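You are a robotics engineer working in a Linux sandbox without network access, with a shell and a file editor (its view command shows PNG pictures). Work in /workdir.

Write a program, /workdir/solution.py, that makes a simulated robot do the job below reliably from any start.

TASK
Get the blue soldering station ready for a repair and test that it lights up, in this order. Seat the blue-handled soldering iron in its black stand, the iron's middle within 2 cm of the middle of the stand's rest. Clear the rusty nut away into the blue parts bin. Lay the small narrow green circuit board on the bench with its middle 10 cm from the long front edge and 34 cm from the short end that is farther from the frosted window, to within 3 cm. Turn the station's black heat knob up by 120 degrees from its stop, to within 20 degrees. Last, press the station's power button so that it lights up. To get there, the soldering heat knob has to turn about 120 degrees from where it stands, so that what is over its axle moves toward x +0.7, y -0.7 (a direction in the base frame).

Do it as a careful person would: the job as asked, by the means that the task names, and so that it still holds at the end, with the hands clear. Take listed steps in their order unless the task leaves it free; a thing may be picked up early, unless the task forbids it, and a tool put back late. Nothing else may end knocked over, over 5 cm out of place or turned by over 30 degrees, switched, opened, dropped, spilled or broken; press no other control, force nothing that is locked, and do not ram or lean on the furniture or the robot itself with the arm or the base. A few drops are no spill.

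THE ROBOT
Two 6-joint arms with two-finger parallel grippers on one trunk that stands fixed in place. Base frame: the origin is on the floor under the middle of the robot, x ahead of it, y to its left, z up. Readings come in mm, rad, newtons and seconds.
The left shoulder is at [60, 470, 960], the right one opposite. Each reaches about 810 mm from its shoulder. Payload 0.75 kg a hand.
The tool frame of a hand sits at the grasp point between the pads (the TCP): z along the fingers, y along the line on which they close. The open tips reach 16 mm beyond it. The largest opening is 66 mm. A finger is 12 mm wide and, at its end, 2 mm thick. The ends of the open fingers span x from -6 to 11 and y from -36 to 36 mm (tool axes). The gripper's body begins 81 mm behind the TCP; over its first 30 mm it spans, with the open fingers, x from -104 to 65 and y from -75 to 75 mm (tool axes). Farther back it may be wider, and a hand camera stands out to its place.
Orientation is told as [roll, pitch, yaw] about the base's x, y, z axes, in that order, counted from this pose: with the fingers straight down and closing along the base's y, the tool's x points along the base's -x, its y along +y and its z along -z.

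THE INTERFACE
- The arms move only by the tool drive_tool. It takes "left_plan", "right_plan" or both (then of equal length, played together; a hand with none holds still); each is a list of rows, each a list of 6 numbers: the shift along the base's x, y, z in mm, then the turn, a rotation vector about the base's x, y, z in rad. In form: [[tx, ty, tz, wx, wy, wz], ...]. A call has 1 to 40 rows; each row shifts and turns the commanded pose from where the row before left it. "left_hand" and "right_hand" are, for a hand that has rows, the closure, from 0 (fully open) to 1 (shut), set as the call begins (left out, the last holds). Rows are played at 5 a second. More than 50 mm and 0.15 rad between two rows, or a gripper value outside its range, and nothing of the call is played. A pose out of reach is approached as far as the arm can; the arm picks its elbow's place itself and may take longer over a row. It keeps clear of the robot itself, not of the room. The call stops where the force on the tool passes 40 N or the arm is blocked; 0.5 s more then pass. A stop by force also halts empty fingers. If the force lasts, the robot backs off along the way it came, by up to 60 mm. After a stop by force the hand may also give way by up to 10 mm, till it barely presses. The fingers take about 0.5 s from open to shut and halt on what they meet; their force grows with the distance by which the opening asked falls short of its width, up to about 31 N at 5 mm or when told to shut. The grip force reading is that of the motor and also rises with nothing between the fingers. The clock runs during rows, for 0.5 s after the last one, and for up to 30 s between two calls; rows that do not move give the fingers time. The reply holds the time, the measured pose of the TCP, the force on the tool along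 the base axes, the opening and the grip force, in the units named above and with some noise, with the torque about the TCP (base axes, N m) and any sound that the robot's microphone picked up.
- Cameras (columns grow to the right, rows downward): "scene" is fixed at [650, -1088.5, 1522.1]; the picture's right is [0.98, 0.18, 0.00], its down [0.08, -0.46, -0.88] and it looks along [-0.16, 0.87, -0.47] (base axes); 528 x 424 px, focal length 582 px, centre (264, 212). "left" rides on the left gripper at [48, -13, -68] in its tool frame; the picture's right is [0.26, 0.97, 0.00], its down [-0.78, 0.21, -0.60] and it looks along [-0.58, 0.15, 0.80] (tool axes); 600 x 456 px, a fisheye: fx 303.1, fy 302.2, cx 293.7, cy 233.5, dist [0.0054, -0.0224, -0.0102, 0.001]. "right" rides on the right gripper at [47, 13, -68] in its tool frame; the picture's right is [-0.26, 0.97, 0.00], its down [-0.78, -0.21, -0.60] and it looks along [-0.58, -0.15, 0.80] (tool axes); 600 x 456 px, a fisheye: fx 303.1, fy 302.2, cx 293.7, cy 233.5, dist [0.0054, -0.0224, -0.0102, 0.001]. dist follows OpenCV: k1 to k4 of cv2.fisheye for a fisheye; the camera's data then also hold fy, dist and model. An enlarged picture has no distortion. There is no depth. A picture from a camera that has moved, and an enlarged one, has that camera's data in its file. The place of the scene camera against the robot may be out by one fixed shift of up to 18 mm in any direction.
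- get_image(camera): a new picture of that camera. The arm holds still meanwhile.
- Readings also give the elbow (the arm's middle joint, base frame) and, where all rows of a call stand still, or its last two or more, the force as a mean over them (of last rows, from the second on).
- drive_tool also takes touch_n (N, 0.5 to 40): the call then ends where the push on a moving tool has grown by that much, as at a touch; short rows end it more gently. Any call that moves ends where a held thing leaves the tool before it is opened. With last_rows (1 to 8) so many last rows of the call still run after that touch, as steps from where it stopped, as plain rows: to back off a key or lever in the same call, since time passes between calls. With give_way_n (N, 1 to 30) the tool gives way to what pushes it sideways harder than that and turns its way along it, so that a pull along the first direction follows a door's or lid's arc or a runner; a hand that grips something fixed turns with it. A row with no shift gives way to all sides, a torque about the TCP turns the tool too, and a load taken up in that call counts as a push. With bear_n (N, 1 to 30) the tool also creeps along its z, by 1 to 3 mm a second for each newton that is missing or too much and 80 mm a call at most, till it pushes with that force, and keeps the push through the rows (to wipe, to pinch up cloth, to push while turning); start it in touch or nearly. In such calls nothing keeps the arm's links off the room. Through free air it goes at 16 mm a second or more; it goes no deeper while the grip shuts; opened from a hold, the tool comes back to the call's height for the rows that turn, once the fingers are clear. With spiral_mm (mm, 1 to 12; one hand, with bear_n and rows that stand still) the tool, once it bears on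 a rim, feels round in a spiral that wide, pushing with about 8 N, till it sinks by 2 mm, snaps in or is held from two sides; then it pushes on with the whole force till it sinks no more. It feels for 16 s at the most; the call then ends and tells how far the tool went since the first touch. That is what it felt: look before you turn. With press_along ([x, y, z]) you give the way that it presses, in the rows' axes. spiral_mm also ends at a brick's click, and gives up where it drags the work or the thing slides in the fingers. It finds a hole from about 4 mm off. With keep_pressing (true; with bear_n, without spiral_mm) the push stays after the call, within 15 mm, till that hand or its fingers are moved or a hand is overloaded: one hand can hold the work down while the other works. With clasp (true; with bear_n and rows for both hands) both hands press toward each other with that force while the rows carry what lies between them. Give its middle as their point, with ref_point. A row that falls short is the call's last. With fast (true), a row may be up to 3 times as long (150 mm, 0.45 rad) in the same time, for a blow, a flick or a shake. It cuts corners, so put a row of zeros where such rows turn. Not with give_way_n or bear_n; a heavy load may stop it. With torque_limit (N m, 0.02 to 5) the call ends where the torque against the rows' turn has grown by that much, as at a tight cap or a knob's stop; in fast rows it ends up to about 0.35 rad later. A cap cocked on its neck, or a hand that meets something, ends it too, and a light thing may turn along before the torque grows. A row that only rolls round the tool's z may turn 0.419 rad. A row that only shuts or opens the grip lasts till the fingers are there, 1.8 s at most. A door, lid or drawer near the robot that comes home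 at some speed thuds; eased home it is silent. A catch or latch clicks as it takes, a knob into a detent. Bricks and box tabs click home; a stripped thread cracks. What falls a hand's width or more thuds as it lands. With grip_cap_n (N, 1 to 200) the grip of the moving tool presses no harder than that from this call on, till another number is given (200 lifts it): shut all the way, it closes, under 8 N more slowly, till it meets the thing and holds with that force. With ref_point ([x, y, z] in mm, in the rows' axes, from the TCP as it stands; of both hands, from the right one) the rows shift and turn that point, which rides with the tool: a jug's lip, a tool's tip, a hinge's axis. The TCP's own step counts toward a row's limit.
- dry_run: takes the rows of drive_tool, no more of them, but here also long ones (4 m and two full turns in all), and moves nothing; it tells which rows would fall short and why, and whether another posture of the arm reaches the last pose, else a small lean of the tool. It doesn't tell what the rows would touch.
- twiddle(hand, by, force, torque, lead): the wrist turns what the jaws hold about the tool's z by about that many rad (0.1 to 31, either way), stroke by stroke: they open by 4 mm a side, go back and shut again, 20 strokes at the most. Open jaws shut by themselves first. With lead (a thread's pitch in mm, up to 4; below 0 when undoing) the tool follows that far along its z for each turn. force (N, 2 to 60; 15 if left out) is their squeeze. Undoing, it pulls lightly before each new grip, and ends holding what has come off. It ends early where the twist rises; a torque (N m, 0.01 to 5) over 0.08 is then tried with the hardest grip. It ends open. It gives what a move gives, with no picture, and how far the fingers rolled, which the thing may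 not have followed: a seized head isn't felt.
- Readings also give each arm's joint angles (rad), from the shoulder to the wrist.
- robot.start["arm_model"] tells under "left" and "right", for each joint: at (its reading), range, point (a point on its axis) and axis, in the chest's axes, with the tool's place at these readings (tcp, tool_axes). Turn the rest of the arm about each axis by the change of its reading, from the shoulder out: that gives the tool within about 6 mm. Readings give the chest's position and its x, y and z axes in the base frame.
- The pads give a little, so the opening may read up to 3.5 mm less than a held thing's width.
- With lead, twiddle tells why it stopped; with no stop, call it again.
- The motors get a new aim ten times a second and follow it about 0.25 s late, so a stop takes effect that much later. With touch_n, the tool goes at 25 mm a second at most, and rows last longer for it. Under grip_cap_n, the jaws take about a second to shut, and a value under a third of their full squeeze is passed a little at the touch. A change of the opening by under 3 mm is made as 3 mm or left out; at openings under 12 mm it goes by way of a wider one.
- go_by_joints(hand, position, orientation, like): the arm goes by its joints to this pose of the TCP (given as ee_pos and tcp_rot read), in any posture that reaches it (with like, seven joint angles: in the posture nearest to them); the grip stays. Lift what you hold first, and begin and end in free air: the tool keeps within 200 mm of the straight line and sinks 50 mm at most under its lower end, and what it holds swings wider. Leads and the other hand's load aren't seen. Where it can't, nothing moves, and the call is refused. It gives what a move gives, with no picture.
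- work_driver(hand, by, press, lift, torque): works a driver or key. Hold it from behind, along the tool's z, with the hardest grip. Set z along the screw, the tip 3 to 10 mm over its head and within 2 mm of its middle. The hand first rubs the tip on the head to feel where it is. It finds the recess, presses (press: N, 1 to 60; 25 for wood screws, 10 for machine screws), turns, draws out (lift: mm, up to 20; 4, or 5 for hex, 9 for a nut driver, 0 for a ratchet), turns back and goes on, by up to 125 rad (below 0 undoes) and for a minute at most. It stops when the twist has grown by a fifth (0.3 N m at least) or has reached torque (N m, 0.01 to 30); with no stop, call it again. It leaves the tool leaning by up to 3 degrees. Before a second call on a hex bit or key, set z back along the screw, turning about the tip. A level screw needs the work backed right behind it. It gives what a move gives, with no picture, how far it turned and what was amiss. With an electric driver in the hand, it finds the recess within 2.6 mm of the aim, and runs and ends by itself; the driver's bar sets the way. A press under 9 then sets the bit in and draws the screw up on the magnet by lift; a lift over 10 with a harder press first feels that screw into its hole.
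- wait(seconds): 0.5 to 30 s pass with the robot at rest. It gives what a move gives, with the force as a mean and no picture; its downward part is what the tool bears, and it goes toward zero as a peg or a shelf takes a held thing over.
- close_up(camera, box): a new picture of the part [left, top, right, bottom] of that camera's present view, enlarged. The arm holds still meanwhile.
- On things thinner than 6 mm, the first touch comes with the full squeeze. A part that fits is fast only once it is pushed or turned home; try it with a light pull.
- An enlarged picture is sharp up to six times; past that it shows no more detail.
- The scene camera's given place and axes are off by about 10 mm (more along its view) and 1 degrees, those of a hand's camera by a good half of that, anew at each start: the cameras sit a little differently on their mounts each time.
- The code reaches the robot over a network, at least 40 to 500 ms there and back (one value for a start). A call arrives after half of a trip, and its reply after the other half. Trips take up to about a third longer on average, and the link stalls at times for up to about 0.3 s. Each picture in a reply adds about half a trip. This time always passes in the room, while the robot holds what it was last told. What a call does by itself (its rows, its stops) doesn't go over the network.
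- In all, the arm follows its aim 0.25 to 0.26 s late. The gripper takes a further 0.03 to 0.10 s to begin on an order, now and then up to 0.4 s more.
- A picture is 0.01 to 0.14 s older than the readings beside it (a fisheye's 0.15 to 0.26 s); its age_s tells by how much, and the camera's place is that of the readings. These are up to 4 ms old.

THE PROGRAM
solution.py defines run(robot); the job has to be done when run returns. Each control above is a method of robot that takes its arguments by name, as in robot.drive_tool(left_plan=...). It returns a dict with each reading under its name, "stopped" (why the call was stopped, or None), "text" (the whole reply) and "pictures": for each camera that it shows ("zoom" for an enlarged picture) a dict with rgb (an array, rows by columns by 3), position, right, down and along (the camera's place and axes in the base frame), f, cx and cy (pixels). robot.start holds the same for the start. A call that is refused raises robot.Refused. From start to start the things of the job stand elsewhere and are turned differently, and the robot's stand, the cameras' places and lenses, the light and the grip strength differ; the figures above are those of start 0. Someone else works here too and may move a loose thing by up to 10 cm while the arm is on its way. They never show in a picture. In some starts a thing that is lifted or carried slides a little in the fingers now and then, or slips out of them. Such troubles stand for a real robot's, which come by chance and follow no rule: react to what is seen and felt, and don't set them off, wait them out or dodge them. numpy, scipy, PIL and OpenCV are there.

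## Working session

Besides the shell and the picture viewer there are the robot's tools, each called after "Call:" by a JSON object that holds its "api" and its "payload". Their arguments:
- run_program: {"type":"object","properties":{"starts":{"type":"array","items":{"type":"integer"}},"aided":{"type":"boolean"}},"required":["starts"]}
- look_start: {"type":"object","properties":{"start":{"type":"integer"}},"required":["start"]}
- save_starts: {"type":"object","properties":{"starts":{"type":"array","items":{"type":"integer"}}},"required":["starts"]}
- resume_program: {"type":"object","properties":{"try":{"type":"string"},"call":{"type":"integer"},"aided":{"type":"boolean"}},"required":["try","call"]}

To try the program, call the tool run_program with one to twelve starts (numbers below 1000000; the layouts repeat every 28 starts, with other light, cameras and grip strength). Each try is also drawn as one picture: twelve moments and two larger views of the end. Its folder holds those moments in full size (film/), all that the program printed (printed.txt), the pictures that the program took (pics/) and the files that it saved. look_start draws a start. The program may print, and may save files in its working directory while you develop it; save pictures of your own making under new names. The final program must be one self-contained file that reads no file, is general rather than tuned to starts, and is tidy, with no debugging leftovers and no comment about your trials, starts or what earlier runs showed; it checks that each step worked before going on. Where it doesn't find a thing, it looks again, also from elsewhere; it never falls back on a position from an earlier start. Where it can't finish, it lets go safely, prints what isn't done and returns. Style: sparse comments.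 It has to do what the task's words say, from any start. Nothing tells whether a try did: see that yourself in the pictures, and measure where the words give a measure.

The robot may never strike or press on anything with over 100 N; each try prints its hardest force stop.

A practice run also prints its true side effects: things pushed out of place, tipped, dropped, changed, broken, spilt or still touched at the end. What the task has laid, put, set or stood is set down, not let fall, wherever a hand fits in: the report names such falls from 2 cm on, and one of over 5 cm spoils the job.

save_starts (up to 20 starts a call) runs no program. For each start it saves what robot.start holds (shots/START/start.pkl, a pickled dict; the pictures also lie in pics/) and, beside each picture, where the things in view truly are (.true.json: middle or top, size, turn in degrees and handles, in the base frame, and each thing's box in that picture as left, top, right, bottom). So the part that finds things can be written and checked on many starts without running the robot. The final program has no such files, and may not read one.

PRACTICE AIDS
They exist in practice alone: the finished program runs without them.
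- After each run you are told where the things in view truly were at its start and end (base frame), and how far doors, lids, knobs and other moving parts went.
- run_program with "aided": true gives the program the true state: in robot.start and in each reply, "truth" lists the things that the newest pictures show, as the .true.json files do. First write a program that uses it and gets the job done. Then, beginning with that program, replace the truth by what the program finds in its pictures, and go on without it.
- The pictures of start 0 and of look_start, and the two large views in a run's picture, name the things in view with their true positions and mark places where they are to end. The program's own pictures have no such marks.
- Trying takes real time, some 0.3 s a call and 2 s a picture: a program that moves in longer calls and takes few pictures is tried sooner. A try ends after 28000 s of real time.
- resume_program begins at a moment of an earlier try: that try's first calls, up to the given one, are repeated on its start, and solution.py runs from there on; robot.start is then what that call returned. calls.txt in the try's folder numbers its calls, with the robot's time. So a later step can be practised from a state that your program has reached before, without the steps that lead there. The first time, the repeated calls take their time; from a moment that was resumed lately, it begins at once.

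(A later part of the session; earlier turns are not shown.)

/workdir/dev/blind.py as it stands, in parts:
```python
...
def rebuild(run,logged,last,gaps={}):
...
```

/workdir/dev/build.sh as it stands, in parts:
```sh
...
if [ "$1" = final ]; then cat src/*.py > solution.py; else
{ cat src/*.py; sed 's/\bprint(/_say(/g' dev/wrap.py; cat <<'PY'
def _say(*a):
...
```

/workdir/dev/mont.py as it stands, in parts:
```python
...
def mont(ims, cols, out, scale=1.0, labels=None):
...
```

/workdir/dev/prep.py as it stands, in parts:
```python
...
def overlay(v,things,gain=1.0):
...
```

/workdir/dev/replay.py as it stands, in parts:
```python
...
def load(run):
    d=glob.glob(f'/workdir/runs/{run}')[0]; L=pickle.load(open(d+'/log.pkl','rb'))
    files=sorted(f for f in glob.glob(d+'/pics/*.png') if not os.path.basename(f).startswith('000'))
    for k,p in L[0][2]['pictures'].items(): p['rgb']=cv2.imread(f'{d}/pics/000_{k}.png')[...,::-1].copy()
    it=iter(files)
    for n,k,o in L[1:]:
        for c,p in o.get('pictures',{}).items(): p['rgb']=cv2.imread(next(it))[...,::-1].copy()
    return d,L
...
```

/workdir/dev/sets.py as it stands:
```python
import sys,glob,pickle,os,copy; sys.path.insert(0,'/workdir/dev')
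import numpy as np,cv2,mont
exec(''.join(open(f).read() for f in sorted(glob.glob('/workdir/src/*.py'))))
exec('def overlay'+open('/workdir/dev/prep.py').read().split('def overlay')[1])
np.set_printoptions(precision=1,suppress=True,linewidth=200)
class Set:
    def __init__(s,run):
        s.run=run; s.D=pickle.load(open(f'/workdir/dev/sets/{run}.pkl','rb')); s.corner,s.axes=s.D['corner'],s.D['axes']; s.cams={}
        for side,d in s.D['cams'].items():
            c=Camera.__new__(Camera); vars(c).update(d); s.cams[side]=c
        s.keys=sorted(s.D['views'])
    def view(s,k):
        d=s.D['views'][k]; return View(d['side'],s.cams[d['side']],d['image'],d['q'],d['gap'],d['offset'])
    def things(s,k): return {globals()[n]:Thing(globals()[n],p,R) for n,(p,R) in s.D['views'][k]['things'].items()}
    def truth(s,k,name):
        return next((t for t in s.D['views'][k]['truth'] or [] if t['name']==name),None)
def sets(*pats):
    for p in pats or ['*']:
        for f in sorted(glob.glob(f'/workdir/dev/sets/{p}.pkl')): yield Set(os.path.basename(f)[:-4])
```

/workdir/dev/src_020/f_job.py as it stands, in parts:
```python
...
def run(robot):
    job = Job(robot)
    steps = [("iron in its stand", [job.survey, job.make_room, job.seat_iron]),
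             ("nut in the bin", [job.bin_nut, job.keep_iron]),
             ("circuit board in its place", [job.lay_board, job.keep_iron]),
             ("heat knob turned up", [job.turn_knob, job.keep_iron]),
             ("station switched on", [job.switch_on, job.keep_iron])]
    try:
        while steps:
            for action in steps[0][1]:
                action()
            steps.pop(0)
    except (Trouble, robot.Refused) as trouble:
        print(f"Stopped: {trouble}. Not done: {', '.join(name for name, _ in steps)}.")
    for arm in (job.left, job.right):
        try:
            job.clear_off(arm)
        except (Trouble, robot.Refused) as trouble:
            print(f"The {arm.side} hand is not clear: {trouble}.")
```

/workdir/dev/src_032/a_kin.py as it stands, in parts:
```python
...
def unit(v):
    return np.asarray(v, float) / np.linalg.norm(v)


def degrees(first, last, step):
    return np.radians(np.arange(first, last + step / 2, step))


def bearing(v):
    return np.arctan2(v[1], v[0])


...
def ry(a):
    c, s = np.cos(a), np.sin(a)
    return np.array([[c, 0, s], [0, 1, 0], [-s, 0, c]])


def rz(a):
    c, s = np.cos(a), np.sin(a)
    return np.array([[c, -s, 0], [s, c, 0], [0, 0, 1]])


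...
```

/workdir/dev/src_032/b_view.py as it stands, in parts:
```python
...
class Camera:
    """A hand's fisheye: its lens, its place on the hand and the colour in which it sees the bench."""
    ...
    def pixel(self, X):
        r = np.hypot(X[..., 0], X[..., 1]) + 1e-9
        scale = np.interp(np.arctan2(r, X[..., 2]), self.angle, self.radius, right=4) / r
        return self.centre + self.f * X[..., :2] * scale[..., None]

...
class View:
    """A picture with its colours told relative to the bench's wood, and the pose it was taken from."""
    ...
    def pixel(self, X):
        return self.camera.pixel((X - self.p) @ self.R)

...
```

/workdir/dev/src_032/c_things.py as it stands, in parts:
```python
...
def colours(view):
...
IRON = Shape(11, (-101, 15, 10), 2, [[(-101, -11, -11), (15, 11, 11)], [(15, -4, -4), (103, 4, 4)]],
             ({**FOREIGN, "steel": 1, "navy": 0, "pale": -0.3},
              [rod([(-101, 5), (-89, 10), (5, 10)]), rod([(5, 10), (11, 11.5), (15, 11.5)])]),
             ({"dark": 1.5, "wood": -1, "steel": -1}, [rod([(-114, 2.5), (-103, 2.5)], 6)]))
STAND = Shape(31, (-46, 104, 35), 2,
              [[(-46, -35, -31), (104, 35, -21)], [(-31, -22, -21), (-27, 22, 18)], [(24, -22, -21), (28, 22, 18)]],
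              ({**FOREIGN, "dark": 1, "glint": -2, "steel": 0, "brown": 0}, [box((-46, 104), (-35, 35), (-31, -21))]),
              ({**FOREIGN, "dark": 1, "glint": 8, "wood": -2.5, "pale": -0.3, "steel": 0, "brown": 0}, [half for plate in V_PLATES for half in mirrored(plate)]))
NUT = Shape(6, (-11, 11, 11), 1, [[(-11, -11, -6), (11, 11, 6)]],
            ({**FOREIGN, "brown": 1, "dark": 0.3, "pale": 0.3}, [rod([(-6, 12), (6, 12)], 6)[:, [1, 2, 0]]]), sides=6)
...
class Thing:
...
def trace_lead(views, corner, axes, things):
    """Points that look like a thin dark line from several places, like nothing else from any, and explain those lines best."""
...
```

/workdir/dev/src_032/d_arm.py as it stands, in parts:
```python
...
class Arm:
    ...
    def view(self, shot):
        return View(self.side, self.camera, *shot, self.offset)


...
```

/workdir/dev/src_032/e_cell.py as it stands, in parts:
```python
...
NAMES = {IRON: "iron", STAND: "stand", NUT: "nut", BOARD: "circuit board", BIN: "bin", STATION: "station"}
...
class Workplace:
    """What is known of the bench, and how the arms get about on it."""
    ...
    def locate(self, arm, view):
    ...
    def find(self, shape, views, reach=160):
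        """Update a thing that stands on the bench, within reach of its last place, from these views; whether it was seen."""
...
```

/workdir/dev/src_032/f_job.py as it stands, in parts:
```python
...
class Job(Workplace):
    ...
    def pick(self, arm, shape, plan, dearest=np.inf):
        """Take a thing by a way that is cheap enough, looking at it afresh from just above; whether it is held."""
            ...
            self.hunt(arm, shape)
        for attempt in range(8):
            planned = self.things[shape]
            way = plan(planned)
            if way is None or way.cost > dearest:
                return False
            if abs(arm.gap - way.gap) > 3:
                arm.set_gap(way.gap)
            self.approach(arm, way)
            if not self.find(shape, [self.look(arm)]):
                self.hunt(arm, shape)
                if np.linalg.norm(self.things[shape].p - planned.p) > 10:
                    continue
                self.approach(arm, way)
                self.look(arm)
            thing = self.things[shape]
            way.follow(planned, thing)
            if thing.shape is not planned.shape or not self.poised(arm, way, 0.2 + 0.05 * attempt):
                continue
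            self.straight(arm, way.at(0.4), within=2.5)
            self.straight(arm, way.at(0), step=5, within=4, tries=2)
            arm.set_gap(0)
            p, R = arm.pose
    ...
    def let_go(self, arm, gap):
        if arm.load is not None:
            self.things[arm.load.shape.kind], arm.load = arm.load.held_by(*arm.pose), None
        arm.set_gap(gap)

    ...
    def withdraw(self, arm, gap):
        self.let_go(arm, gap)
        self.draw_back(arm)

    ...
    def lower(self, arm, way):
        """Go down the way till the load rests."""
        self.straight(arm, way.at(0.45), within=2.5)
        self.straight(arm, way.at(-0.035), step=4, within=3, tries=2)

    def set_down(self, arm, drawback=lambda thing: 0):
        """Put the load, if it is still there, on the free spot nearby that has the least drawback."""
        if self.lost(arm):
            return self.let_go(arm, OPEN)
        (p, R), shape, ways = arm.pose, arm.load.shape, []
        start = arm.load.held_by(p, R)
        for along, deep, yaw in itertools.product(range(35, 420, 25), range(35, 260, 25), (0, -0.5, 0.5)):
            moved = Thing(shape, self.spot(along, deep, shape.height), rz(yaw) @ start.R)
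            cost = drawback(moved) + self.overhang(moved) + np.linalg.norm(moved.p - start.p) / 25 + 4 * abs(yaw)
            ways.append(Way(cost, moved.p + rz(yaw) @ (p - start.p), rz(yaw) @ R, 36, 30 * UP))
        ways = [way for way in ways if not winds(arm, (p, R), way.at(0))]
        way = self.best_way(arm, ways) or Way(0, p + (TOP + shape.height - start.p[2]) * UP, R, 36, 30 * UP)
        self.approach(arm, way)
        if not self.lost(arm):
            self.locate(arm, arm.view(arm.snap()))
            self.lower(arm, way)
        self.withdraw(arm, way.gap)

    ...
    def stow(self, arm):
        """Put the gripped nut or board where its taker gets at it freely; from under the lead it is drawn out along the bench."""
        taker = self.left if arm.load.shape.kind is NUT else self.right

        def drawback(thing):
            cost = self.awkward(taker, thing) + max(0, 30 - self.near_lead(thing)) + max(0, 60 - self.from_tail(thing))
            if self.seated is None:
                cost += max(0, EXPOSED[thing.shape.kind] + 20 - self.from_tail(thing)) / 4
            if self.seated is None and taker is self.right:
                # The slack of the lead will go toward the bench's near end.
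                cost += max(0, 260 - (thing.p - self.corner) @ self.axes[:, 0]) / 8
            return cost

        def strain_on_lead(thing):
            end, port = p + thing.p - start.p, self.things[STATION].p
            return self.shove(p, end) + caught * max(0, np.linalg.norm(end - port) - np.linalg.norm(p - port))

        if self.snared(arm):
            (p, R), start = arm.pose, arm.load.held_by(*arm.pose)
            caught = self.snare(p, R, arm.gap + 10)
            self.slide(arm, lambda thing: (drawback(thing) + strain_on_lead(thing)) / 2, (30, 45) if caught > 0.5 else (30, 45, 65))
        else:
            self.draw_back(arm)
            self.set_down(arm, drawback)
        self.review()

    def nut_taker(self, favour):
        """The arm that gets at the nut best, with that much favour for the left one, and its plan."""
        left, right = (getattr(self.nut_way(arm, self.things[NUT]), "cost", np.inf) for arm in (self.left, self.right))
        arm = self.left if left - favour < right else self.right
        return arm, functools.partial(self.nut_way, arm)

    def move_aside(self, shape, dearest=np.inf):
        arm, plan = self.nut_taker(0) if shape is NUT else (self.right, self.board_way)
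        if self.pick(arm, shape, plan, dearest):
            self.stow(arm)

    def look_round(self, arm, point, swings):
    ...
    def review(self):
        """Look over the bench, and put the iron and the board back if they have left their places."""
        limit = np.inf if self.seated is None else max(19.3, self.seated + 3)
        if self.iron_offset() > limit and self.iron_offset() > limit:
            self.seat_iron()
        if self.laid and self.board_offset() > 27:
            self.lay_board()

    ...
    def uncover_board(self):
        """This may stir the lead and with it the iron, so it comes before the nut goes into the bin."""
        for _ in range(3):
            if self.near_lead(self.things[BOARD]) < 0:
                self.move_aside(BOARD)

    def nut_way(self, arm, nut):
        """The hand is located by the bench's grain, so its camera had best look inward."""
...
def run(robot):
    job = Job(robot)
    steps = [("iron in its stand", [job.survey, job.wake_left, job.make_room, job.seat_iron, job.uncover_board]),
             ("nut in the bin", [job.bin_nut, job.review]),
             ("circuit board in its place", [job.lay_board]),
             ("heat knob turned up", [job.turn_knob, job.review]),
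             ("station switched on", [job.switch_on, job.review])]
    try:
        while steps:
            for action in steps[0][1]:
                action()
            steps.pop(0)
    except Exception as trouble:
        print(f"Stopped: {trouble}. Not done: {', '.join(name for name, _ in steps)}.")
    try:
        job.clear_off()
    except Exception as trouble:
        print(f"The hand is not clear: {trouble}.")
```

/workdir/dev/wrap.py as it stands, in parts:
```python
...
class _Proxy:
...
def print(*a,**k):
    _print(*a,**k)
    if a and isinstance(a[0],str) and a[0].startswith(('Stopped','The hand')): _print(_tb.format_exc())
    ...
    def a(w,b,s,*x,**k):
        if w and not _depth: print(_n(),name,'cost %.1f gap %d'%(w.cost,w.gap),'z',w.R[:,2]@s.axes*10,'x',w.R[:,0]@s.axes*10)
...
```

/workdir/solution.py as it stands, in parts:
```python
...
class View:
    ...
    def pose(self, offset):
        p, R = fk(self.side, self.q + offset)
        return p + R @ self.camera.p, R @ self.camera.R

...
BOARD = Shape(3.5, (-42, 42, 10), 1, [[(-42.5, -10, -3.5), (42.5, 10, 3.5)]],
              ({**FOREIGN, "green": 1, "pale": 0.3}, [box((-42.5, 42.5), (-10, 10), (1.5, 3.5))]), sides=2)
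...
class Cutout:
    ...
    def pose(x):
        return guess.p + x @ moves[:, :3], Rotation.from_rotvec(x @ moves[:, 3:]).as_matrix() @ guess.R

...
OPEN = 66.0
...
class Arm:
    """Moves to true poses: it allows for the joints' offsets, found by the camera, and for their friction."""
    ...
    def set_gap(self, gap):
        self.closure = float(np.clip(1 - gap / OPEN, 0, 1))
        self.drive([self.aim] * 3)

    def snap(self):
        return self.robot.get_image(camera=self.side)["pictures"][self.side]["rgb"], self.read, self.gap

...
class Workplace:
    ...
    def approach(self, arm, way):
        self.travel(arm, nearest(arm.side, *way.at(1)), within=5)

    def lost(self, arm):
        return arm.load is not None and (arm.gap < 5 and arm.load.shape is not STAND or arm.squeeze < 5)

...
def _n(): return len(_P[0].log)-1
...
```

```bash
cd /workdir; cat src/b_view.py; cat dev/replay.py
```

```text
# ---------------------------------------------------------------- cameras

# Cross-sections of a finger in the tool frame: z, x from, x to, y from, y to (y counted from the pad).
FINGER = np.array([[16, -0.4, 9.5, 0, 1.5], [-32, -17, 18.5, 4.2, 23.4], [-52, -27, 27.5, 6, 26], [-70, -27, 27, 7.5, 26]])
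FINGERTIP = np.array([[15.1, 14.5, -14], [9.5, 0.2, 16], [-0.4, 0, 16], [-10.6, 2.6, -14]])
MAP_ORIGIN, MAP_SIZE = np.array([120.0, -620.0]), (800, 900)


def blur(image, sigma):
    return cv2.GaussianBlur(np.asarray(image, np.float32), (0, 0), sigma)


def morph(mask, op, size):
    kernel = cv2.getStructuringElement(cv2.MORPH_ELLIPSE, (size, size))
    return cv2.morphologyEx(mask.astype(np.uint8), op, kernel) > 0


def wire(corners, n=5):
    """Points along all lines between the corners, since a fisheye bends them."""
    return np.concatenate([np.linspace(a, b, n) for a, b in itertools.combinations(np.asarray(corners, float), 2)])


class Camera:
    """A hand's fisheye: its lens, its place on the hand and the colour in which it sees the bench."""

    def __init__(self, picture, tool):
        self.f = np.array([picture["f"], picture["fy"]])
        self.centre = np.array([picture["cx"], picture["cy"]])
        self.angle = np.linspace(0, 1.45, 300)
        self.radius = self.angle * np.polyval([*picture["dist"][::-1], 1], self.angle**2)
        height, width = picture["rgb"].shape[:2]
        grid = np.dstack(np.meshgrid(np.arange(width), np.arange(height)))
        self.disc = np.linalg.norm((grid - self.centre) / self.f, axis=2) < 1.02
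        axes = Rotation.from_matrix(np.c_[picture["right"], picture["down"], picture["along"]]).as_matrix()
        self.p, self.R = tool[1].T @ (picture["position"] - tool[0]), tool[1].T @ axes
        self.tint = None

    def pixel(self, X):
        r = np.hypot(X[..., 0], X[..., 1]) + 1e-9
        scale = np.interp(np.arctan2(r, X[..., 2]), self.angle, self.radius, right=4) / r
        return self.centre + self.f * X[..., :2] * scale[..., None]

    def ray(self, pixel):
        xy = (pixel - self.centre) / self.f
        r = np.linalg.norm(xy, axis=-1, keepdims=True) + 1e-9
        angle = np.interp(r, self.radius, self.angle)
        return np.concatenate([np.sin(angle) * xy / r, np.cos(angle)], -1)

    def calibrate(self, images, gap):
        """Fit the mount to the open fingers, the only thing that is dark in all the images."""
        light = np.max([blur(image.max(2), 0.7) for image in images], 0)
        level = (np.percentile(light[100:330, 100:500], 10) + np.median(light[100:200, 200:400])) / 2
        dark = np.zeros(light.shape, np.uint8)
        dark[40:330, 60:540] = morph(light < level, cv2.MORPH_OPEN, 3)[40:330, 60:540]
        contours = sorted(cv2.findContours(dark, cv2.RETR_EXTERNAL, cv2.CHAIN_APPROX_NONE)[0], key=cv2.contourArea)[-2:]
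        tips = []
        for contour, s in zip(sorted((c[:, 0] for c in contours), key=lambda c: c[:, 0].mean()), (-1, 1)):
            apex = contour[np.argmax(contour @ [-s, -0.9])]
            model = (FINGERTIP + [0, gap / 2, 0]) * [1, s, 1]
            model = np.array([np.interp(np.linspace(0, 3, 10), range(4), axis) for axis in model.T]).T
            tips.append((contour[np.linalg.norm(contour - apex, axis=1) < 62], model))

        def mount(x):
            return self.p + x[:3], Rotation.from_rotvec(x[3:] / 100).as_matrix() @ self.R

        def misfit(x):
            p, R = mount(x)
            out = []
            for seen, model in tips:
                line = self.pixel((model - p) @ R)
                step, off = np.diff(line, axis=0), seen[:, None] - line[:-1]
                off = off - np.clip((off * step).sum(-1) / (step**2).sum(-1), 0, 1)[..., None] * step
                signed = np.linalg.norm(off, axis=-1) * np.sign(off[..., 0] * step[:, 1] - off[..., 1] * step[:, 0])
                out.append(signed[np.arange(len(seen)), np.abs(signed).argmin(1)])
            return np.concatenate(out + [x[:3] * 0.6, x[3:] * 3])

        fit = least_squares(misfit, least_squares(misfit, np.zeros(6)).x, loss="soft_l1")
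        if len(tips) < 2 or np.median(np.abs(fit.fun)) > 1:
            return False
        self.p, self.R = mount(fit.x)
        return True

    def learn_tint(self, images):
        rgb = np.concatenate([blur(image, 1.5)[self.disc][::7] for image in images]) + 2
        rgb = rgb[rgb[:, 1] > 0.6 * np.percentile(rgb[:, 1], 90)]
        chroma = np.log(rgb[:, [0, 2]] / rgb[:, [1]])
        warmth = chroma[:, 0] - chroma[:, 1]
        self.tint = np.median(chroma[warmth > np.percentile(warmth, 75)], 0)
        for _ in range(5):
            self.tint = np.median(chroma[np.linalg.norm(chroma - self.tint, axis=1) < 0.08], 0)

    def fingers(self, gap):
        mask = np.zeros(self.disc.shape, np.uint8)
        for s, k in itertools.product((-1, 1), range(len(FINGER) - 1)):
            corners = [(x, s * (gap / 2 + y), c[0]) for c in FINGER[k:k + 2] for x in c[1:3] for y in c[3:5]]
            outline = cv2.convexHull(self.pixel((wire(corners) - self.p) @ self.R).astype(np.int32))
            cv2.fillConvexPoly(mask, outline, 1)
        return morph(mask, cv2.MORPH_DILATE, 9)


def offset_doubt(side, q, angle, shift):
    """Covariance of joint offsets that turn the hand by about that angle, yet shift the TCP only that far."""
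    J = np.array([(fk(side, q + e)[0] - fk(side, q)[0]) / 1e-5 for e in np.eye(6) * 1e-5]).T
    return np.linalg.inv(np.eye(6) / angle**2 + J.T @ J / shift**2)


class View:
    """A picture with its colours told relative to the bench's wood, and the pose it was taken from."""

    def __init__(self, side, camera, image, q, gap, offset):
        self.side, self.camera, self.image, self.q, self.gap = side, camera, image, q, gap
        rgb = blur(image, 0.8) + 2
        self.red, self.blue = np.moveaxis(np.log(rgb[..., [0, 2]] / rgb[..., [1]]) - camera.tint, 2, 0).astype(np.float32)
        woody = (np.abs(blur(self.red, 1.5)) < 0.09) & (np.abs(blur(self.blue, 1.5)) < 0.11) & camera.disc
        fingers = camera.fingers(gap)
        sample = rgb[..., 1][woody & ~fingers]
        self.light = np.log(rgb[..., 1] / (np.median(sample) if len(sample) > 2000 else 150))
        self.wood = woody & (self.light > -0.6)
        self.seen = camera.disc & ~(fingers & ~morph(self.wood, cv2.MORPH_OPEN, 5))
        self.colours = colours(self)
        self.place(offset)

    def pose(self, offset):
        p, R = fk(self.side, self.q + offset)
        return p + R @ self.camera.p, R @ self.camera.R

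    def place(self, offset):
        self.offset = offset
        self.p, self.R = self.pose(offset)

    def pixel(self, X):
        return self.camera.pixel((X - self.p) @ self.R)

    def sample(self, image, X):
        """Values of the image where the points X appear; zero outside the picture."""
        px = np.rint(self.pixel(X)).astype(int)
        x, y = px[..., 0], px[..., 1]
        inside = (x >= 0) & (y >= 0) & (x < image.shape[1]) & (y < image.shape[0])
        return image[y * inside, x * inside] * inside

    def grain(self):
        """The wood's grain seen from above at 1 mm a pixel, and how well each pixel is seen."""
        axes = [MAP_ORIGIN[i] + np.arange(1.5, MAP_SIZE[i], 4) for i in (0, 1)]
        X = np.dstack(np.meshgrid(*axes, [TOP]))
        px = cv2.resize(self.pixel(X).astype(np.float32), MAP_SIZE)
        footprint = ((X - self.p) ** 2).sum(-1) / (self.p[2] - TOP) / self.camera.f[0]
        footprint = cv2.resize(footprint.astype(np.float32), MAP_SIZE)
        thin = self.light < cv2.morphologyEx(self.light, cv2.MORPH_CLOSE, np.ones((7, 7))) - 0.35
        clean = morph(self.wood & self.seen & ~thin, cv2.MORPH_ERODE, 7).astype(np.uint8)
        mask = (cv2.remap(clean, px, None, cv2.INTER_NEAREST) * (footprint < 3)).astype(np.float32)
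        flat = cv2.remap(self.light, px, None, cv2.INTER_LINEAR) * mask
        fine, coarse = (blur(flat, s) / (blur(mask, s) + 1e-4) for s in (1, 4))
        return np.clip((fine - coarse) * mask, -0.05, 0.05), mask / np.maximum(footprint, 0.7) ** 2


def match_grain(first, second, reach, half=20):
    """Patches of the first grain found again in the second: places in both, and the weight of the match."""
    shared = cv2.blur(((first[1] > 0) & (second[1] > 0)).astype(np.float32), (2 * half + 1,) * 2)
    m, found = half + reach + 1, []
    for y, x in np.argwhere(shared[m:-m:half, m:-m:half] > 0.55) * half + m:
        score = cv2.matchTemplate(second[0][y - m:y + m + 1, x - m:x + m + 1],
                                  first[0][y - half:y + half + 1, x - half:x + half + 1], cv2.TM_CCOEFF_NORMED)
        _, best, _, (i, j) = cv2.minMaxLoc(score[1:-1, 1:-1])
        n = score[j:j + 3, i:i + 3].astype(float)
        twist = (n[2, 2] + n[0, 0] - n[0, 2] - n[2, 0]) / 4
        sharp = -np.array([[n[1, 2] + n[1, 0] - 2 * best, twist], [twist, n[2, 1] + n[0, 1] - 2 * best]])
        if best > 0.4 and n.max() <= best and np.linalg.det(sharp) > 1e-5:
            shift = np.clip(np.linalg.solve(sharp, [n[1, 2] - n[1, 0], n[2, 1] - n[0, 1]]) / 2, -1, 1) + [i - reach, j - reach]
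            weight = np.linalg.cholesky(sharp * 6 / (1.05 - best)).T
            found.append([*(MAP_ORIGIN + [x, y]), *(MAP_ORIGIN + [x, y] + shift), *weight.ravel()])
    found = np.reshape(found, (-1, 8))
    return found[:, :2], found[:, 2:4], found[:, 4:].reshape(-1, 2, 2)


def align(views, cov, reaches, bench=None):
    """Find the joint offsets at which the views' grain agrees, with each other or with the bench's map.

    Returns their covariance and the share of patches that agree."""
    prior = np.concatenate([view.offset for view in views])
    x, info = prior.copy(), np.linalg.inv(cov)

    def rays(view, xy):
        return (np.c_[xy, np.full(len(xy), TOP)] - view.p) @ view.R

    def land(pose, ray):
        ray = ray @ pose[1].T
        return pose[0][:2] + ray[:, :2] * (TOP - pose[0][2]) / ray[:, 2:]

    def misfit(x):
        poses = [view.pose(offset) for view, offset in zip(views, x.reshape(-1, 6))]
        out = []
        for a, b, ray_a, ray_b, weight in links:
            gap = land(poses[a], ray_a) - (land(poses[b], ray_b) if b is not None else ray_b)
            scale = np.mean([(views[k].p[2] - TOP) / (poses[k][0][2] - TOP) for k in (a, b) if k is not None])
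            out.append(np.einsum("nij,nj->ni", weight, gap) * scale)
        return np.concatenate(out)

    for reach in reaches:
        grains, links = [view.grain() for view in views], []
        for a, view in enumerate(views):
            for b in [None] if bench else range(a):
                here, there, weight = match_grain(grains[a], bench or grains[b], reach)
                links.append((a, b, rays(view, here), there if bench else rays(views[b], there), weight))
        if sum(len(link[2]) for link in links) < 8:
            return cov, 0.0
        for spread in np.geomspace(reach / 2, max(reach / 12, 0.8), 8):
            r = misfit(x)
            J = np.array([(misfit(x + e) - r).ravel() / 1e-5 for e in np.eye(len(x)) * 1e-5]).T
            trust = np.repeat(1 / (1 + (r**2).sum(1) / spread**2) ** 2, 2) / spread**2
            H = J.T @ (J * trust[:, None]) + info
            x = x - np.linalg.solve(H, J.T @ (trust * r.ravel()) + info @ (x - prior))
        for view, offset in zip(views, x.reshape(-1, 6)):
            view.place(offset)
    return np.linalg.inv(H), np.mean(np.linalg.norm(misfit(x), axis=1) < 1.2)


def merge_grain(views):
    grains = [view.grain() for view in views]
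    weight = sum(w for _, w in grains)
    return sum(g * w for g, w in grains) / (weight + 1e-6), weight
"""Offline replay of a run with the sources given (default: the run's own solution.py). Keeps a snapshot per picture."""
import sys,glob,pickle,re,os,copy,time; sys.path.insert(0,'/workdir/dev')
import numpy as np, cv2, mont
class End(Exception): pass
def load(run):
    d=glob.glob(f'/workdir/runs/{run}')[0]; L=pickle.load(open(d+'/log.pkl','rb'))
    files=sorted(f for f in glob.glob(d+'/pics/*.png') if not os.path.basename(f).startswith('000'))
    for k,p in L[0][2]['pictures'].items(): p['rgb']=cv2.imread(f'{d}/pics/000_{k}.png')[...,::-1].copy()
    it=iter(files)
    for n,k,o in L[1:]:
        for c,p in o.get('pictures',{}).items(): p['rgb']=cv2.imread(next(it))[...,::-1].copy()
    return d,L
class Fake:
    class Refused(Exception): pass
    def __init__(s,L,stop=None): s.L=L; s.i=0; s.start=L[0][2]; s.stop=min(stop or len(L),len(L)); s.before=lambda i:None
    def __getattr__(s,name):
        def call(**k):
            s.before(s.i); s.i+=1
            if s.i>=s.stop or s.L[s.i][0]!=name: raise End(s.i)
            if 'refused' in s.L[s.i][2]: raise s.Refused(s.L[s.i][2]['refused'])
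            return s.L[s.i][2]
        return call
def replay(run,stop=None,src=None):
    d,L=load(run); code=open(d+'/solution.py').read().split('# ===== practice')[0] if src is None else ''.join(open(f).read() for f in sorted(glob.glob('/workdir/src/*.py')))
    full=open(d+'/solution.py').read()
    if '\ndef _run(' in full: code+='\n_Done=KeyError\n_n=_say=lambda *a:0\ndef run('+full.split('\ndef _run(')[1]
    N={}; exec(code,N); exec('def overlay'+open('/workdir/dev/prep.py').read().split('def overlay')[1],N)
    R=Fake(L,stop); jobs=[]; snaps={}; init=N['Job'].__init__
    def i2(s,r): init(s,r); jobs.append(s)
    N['Job'].__init__=i2
    vinit=N['View'].__init__; views={}
    def v2(s,*a,**k):
        vinit(s,*a,**k)
        for i in range(R.i,0,-1):
            if any(p['rgb'] is s.image for p in L[i][2].get('pictures',{}).values()): views[i]=s; break
    N['View'].__init__=v2
    def before(i):
        j=jobs[0]; th=dict(j.things)
        for a in (j.left,j.right):
            if a.load is not None: p,Rr=a.pose; th[a.load.shape]=N['Thing'](a.load.shape,p+Rr@a.load.p,Rr@a.load.R)
        snaps[i]=(th,None if j.lead is None else np.array(j.lead.data),{a.side:(a.q.copy(),a.gap) for a in (j.left,j.right)})
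    R.before=before
    try: N['run'](R)
    except End: pass
    except N['Trouble'] as e: print('Trouble',e)
    before(R.i)
    return N,jobs[0],views,snaps,L
if __name__=='__main__':
    # replay.py RUN [first last] : overlays
    a=[int(x) for x in sys.argv[2:]] or [12,999]
    N,job,views,snaps,L=replay(sys.argv[1],stop=None if a[-1]>900 else max(a)+2)
    keys=[k for k in sorted(views) if (a[0]<=k<=a[1] if len(a)==2 else k in a)][:12]; ims=[]
    for k in keys:
        th,lead,_=snaps[max(k,min(i for i in snaps if len(snaps[i][0])>1))]; im=N['overlay'](views[k],list(th.values()))
        if lead is not None and os.environ.get('LEAD'):
            for p in views[k].pixel(lead[::3]): cv2.circle(im,tuple(map(int,p)),1,(0,255,255),-1)
        ims.append(im)
    mont.mont(ims,min(3,len(ims)) if len(ims)<10 else 4,'/workdir/dev/a.png',float(os.environ.get('SC',0.85 if len(ims)<7 else 0.7)),keys)
```

```bash
cd /workdir; cat > dev/p23.py <<'E'
exec(open('/workdir/dev/blind.py').read().split("if __name__")[0])
gaps={k:31 for k in (142,144,153,155,157,160,162,164,166)}; gaps[46]=37
W,arm,shots,views=rebuild('034_start2032','035_start2032',170,gaps)
V={}
for k in sorted(shots):
    if k>=127:
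        v=arm.view(shots[k]); print(k,W.locate(arm,v),end=' '); V[k]=v
W.home=st=W.things[STAND]
lying=st.R@rz(np.pi*((st.R[:,0]@W.axes[:,1])>0)); W.things[IRON]=Thing(IRON,st.p+lying@[-6,0,14],lying@ry(-0.3))
S=[V[k] for k in sorted(V) if k<140]
W.things[NUT]=Thing(NUT,[292,-69,906],np.eye(3))
print([W.find(s,S) for s in W.loose])
for s,t in W.things.items(): print(NAMES[s],t.p,np.degrees(bearing(t.R[:,0])))
X=trace_lead(S,W.corner,W.axes,list(W.things.values()))
pickle.dump({'views':{k:(v.image,v.q,v.gap,v.offset) for k,v in V.items()},'things':[(t.p,t.R,[k for k,s in globals().items() if s is t.shape and k.isupper()][0]) for t in W.things.values()],'W':(W.corner,W.axes,dict(vars(arm.camera))),'lead':X},open('/workdir/dev/b2032.pkl','wb'))
ims=[]
for k in (133,142,144,153,155,160):
    im=overlay(V[k],list(W.things.values()))
    for p in V[k].pixel(X[::2]): cv2.circle(im,tuple(map(int,p)),1,(0,255,255),-1)
    ims.append(im)
mont.mont(ims,3,'/workdir/dev/a.png',0.9)
E
python3 dev/p23.py
```

```text
127 True 129 True 131 True 133 True 136 True 138 True 142 True 144 True 153 True 155 True 157 True 160 True 162 True 164 True 166 True [True, True, True, True, True]
station [620.4 -83.5 926. ] 46.066510609586054
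bin [565.7 113.6 962. ] 45.56493954629464
stand [ 396.9 -142.   931. ] -131.87595740860112
iron [ 391.8 -149.1  934.2] -129.0080601683734
nut [291. -67. 906.] 6.4058628907545945
circuit board [384.2 -53.9 903.5] 53.82969095952186
```

View /workdir/dev/a.png

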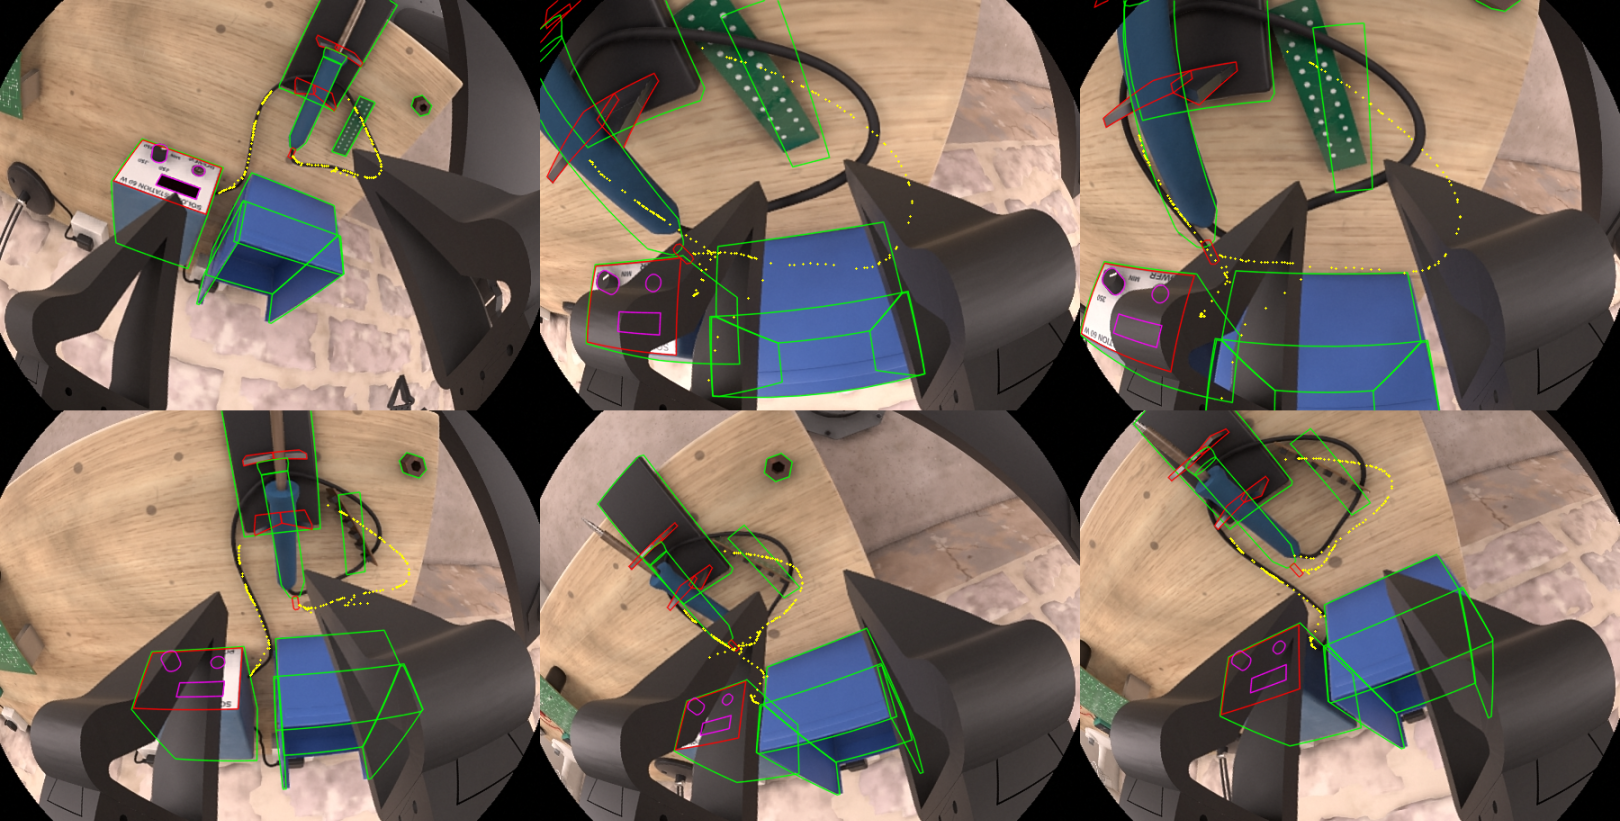

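```bash
cd /workdir; cat > dev/p24.py <<'E'
exec(open('/workdir/dev/sets.py').read())
D=pickle.load(open('/workdir/dev/b2032.pkl','rb'))
cam=Camera.__new__(Camera); vars(cam).update(D['W'][2])
V={k:View('right',cam,*d) for k,d in D['views'].items() if k>150}
W=Workplace.__new__(Workplace); W.corner,W.axes=D['W'][:2]; W.things={globals()[n]:Thing(globals()[n],p,R) for p,R,n in D['things']}; W.home=W.things[STAND]
ims=[]
for k,v in V.items():
    c=np.array([382,-67,915.]); z=unit(c-v.p); x=unit(np.cross(v.R[:,1],z)); R=np.c_[x,np.cross(z,x),z]
    g=(np.arange(300)-150)/300*140/np.linalg.norm(c-v.p)
    px=v.pixel(v.p+np.dstack(np.meshgrid(g,g,[1.0]))@R.T).astype(np.float32)
    im=cv2.remap(np.ascontiguousarray(v.image[...,::-1]),px,None,cv2.INTER_CUBIC)
    lab=np.full(v.image.shape,128,np.uint8)
    for n,col in dict(wood=(150,200,230),green=(0,255,0),brown=(0,80,160),dark=(0,0,0),pale=(255,255,255),steel=(255,150,0),navy=(255,0,0)).items(): lab[v.colours[n]]=col
    lab[~v.seen]=(255,0,255)
    ims.append(np.concatenate([im,cv2.remap(lab,px,None,cv2.INTER_NEAREST)],0))
mont.mont(ims,7,'/workdir/dev/a.png',0.8,list(V))
E
python3 dev/p24.py
```

```text
(no output)
```

View /workdir/dev/a.png

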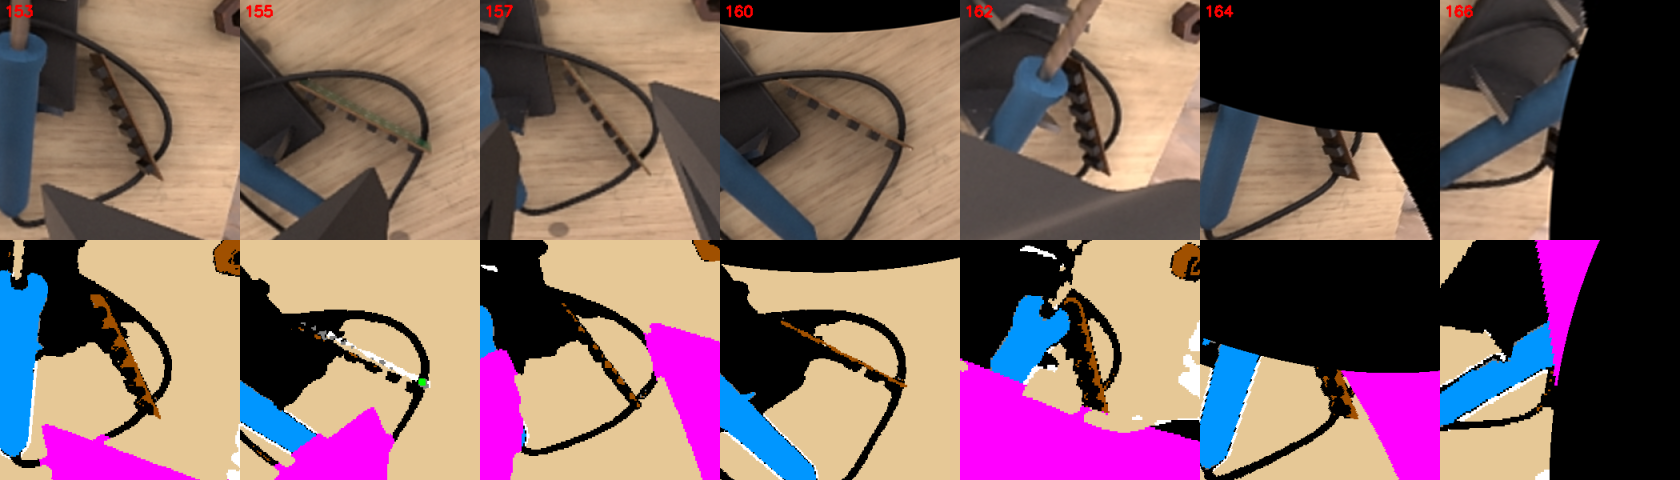

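```bash
cd /workdir; python3 - <<'E'
import sys; sys.path.insert(0,'dev'); from ed import *
sub('f_job.py','''        """Put the load, if it is still there, on the free spot nearby that has the least drawback."""
        if self.lost(arm):
            return self.let_go(arm, OPEN)
''','''        """Put the load on the free spot nearby that has the least drawback; whether it got there without slipping out."""
        if self.lost(arm):
            self.let_go(arm, OPEN)
            return False
''')
sub('f_job.py','''        self.approach(arm, way)
        if not self.lost(arm):
            self.locate(arm, arm.view(arm.snap()))
            self.lower(arm, way)
        self.withdraw(arm, way.gap)
''','''        self.approach(arm, way)
        if held := not self.lost(arm):
            self.locate(arm, arm.view(arm.snap()))
            self.lower(arm, way)
        self.withdraw(arm, way.gap)
        return held
''')
sub('f_job.py','''        """Put the gripped nut or board where its taker gets at it freely; from under the lead it is drawn out along the bench."""
        taker = self.left if arm.load.shape.kind is NUT else self.right
''','''        """Put the gripped nut or board where its taker gets at it freely; whether it got there.

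        From under the lead it is drawn out along the bench."""
        taker, arrived = self.left if arm.load.shape.kind is NUT else self.right, True
''')
sub('f_job.py','''            self.set_down(arm, drawback)
        self.review()
''','''            arrived = self.set_down(arm, drawback)
        self.review()
        return arrived
''')
sub('f_job.py','''        arm, plan = self.nut_taker(0) if shape is NUT else (self.right, self.board_way)
        if self.pick(arm, shape, plan, dearest):
            self.stow(arm)
''','''        for _ in range(3):
            arm, plan = self.nut_taker(0) if shape is NUT else (self.right, self.board_way)
            if not self.pick(arm, shape, plan, dearest) or self.stow(arm):
                return
''')
sub('f_job.py','''job.make_room, job.seat_iron, job.uncover_board]),
             ("nut in the bin", [job.bin_nut, job.review]),''','''job.make_room, job.seat_iron]),
             ("nut in the bin", [job.uncover_board, job.bin_nut, job.review]),''')
E
cat > dev/inject.py <<'E'

# ===== practice fault injection: the board is dropped on two of its trips
import random as _rnd
_drops=[0,0]
_follow=Arm.follow
def _dropping(s,path,*a,**k):
    if s.load is not None and s.load.shape.kind is BOARD and s.gap>8 and len(path)>12 and _drops[0]<2:
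        _drops[1]+=1
        if _drops[1]%2:
            _drops[0]+=1; n=_rnd.randrange(2,len(path)-6)
            _follow(s,path[:n]); s.closure=0.45; print(_n(),'INJECTED DROP at',s.pose[0].round())
            _follow(s,path[n:n+4]); s.set_gap(0); return 'dropped'
    return _follow(s,path,*a,**k)
Arm.follow=_dropping
E
dev/build.sh; sed 's/\bprint(/_say(/g' dev/inject.py >> solution.py; python3 -c "exec(open('solution.py').read())"
```

```text
(no output)
```

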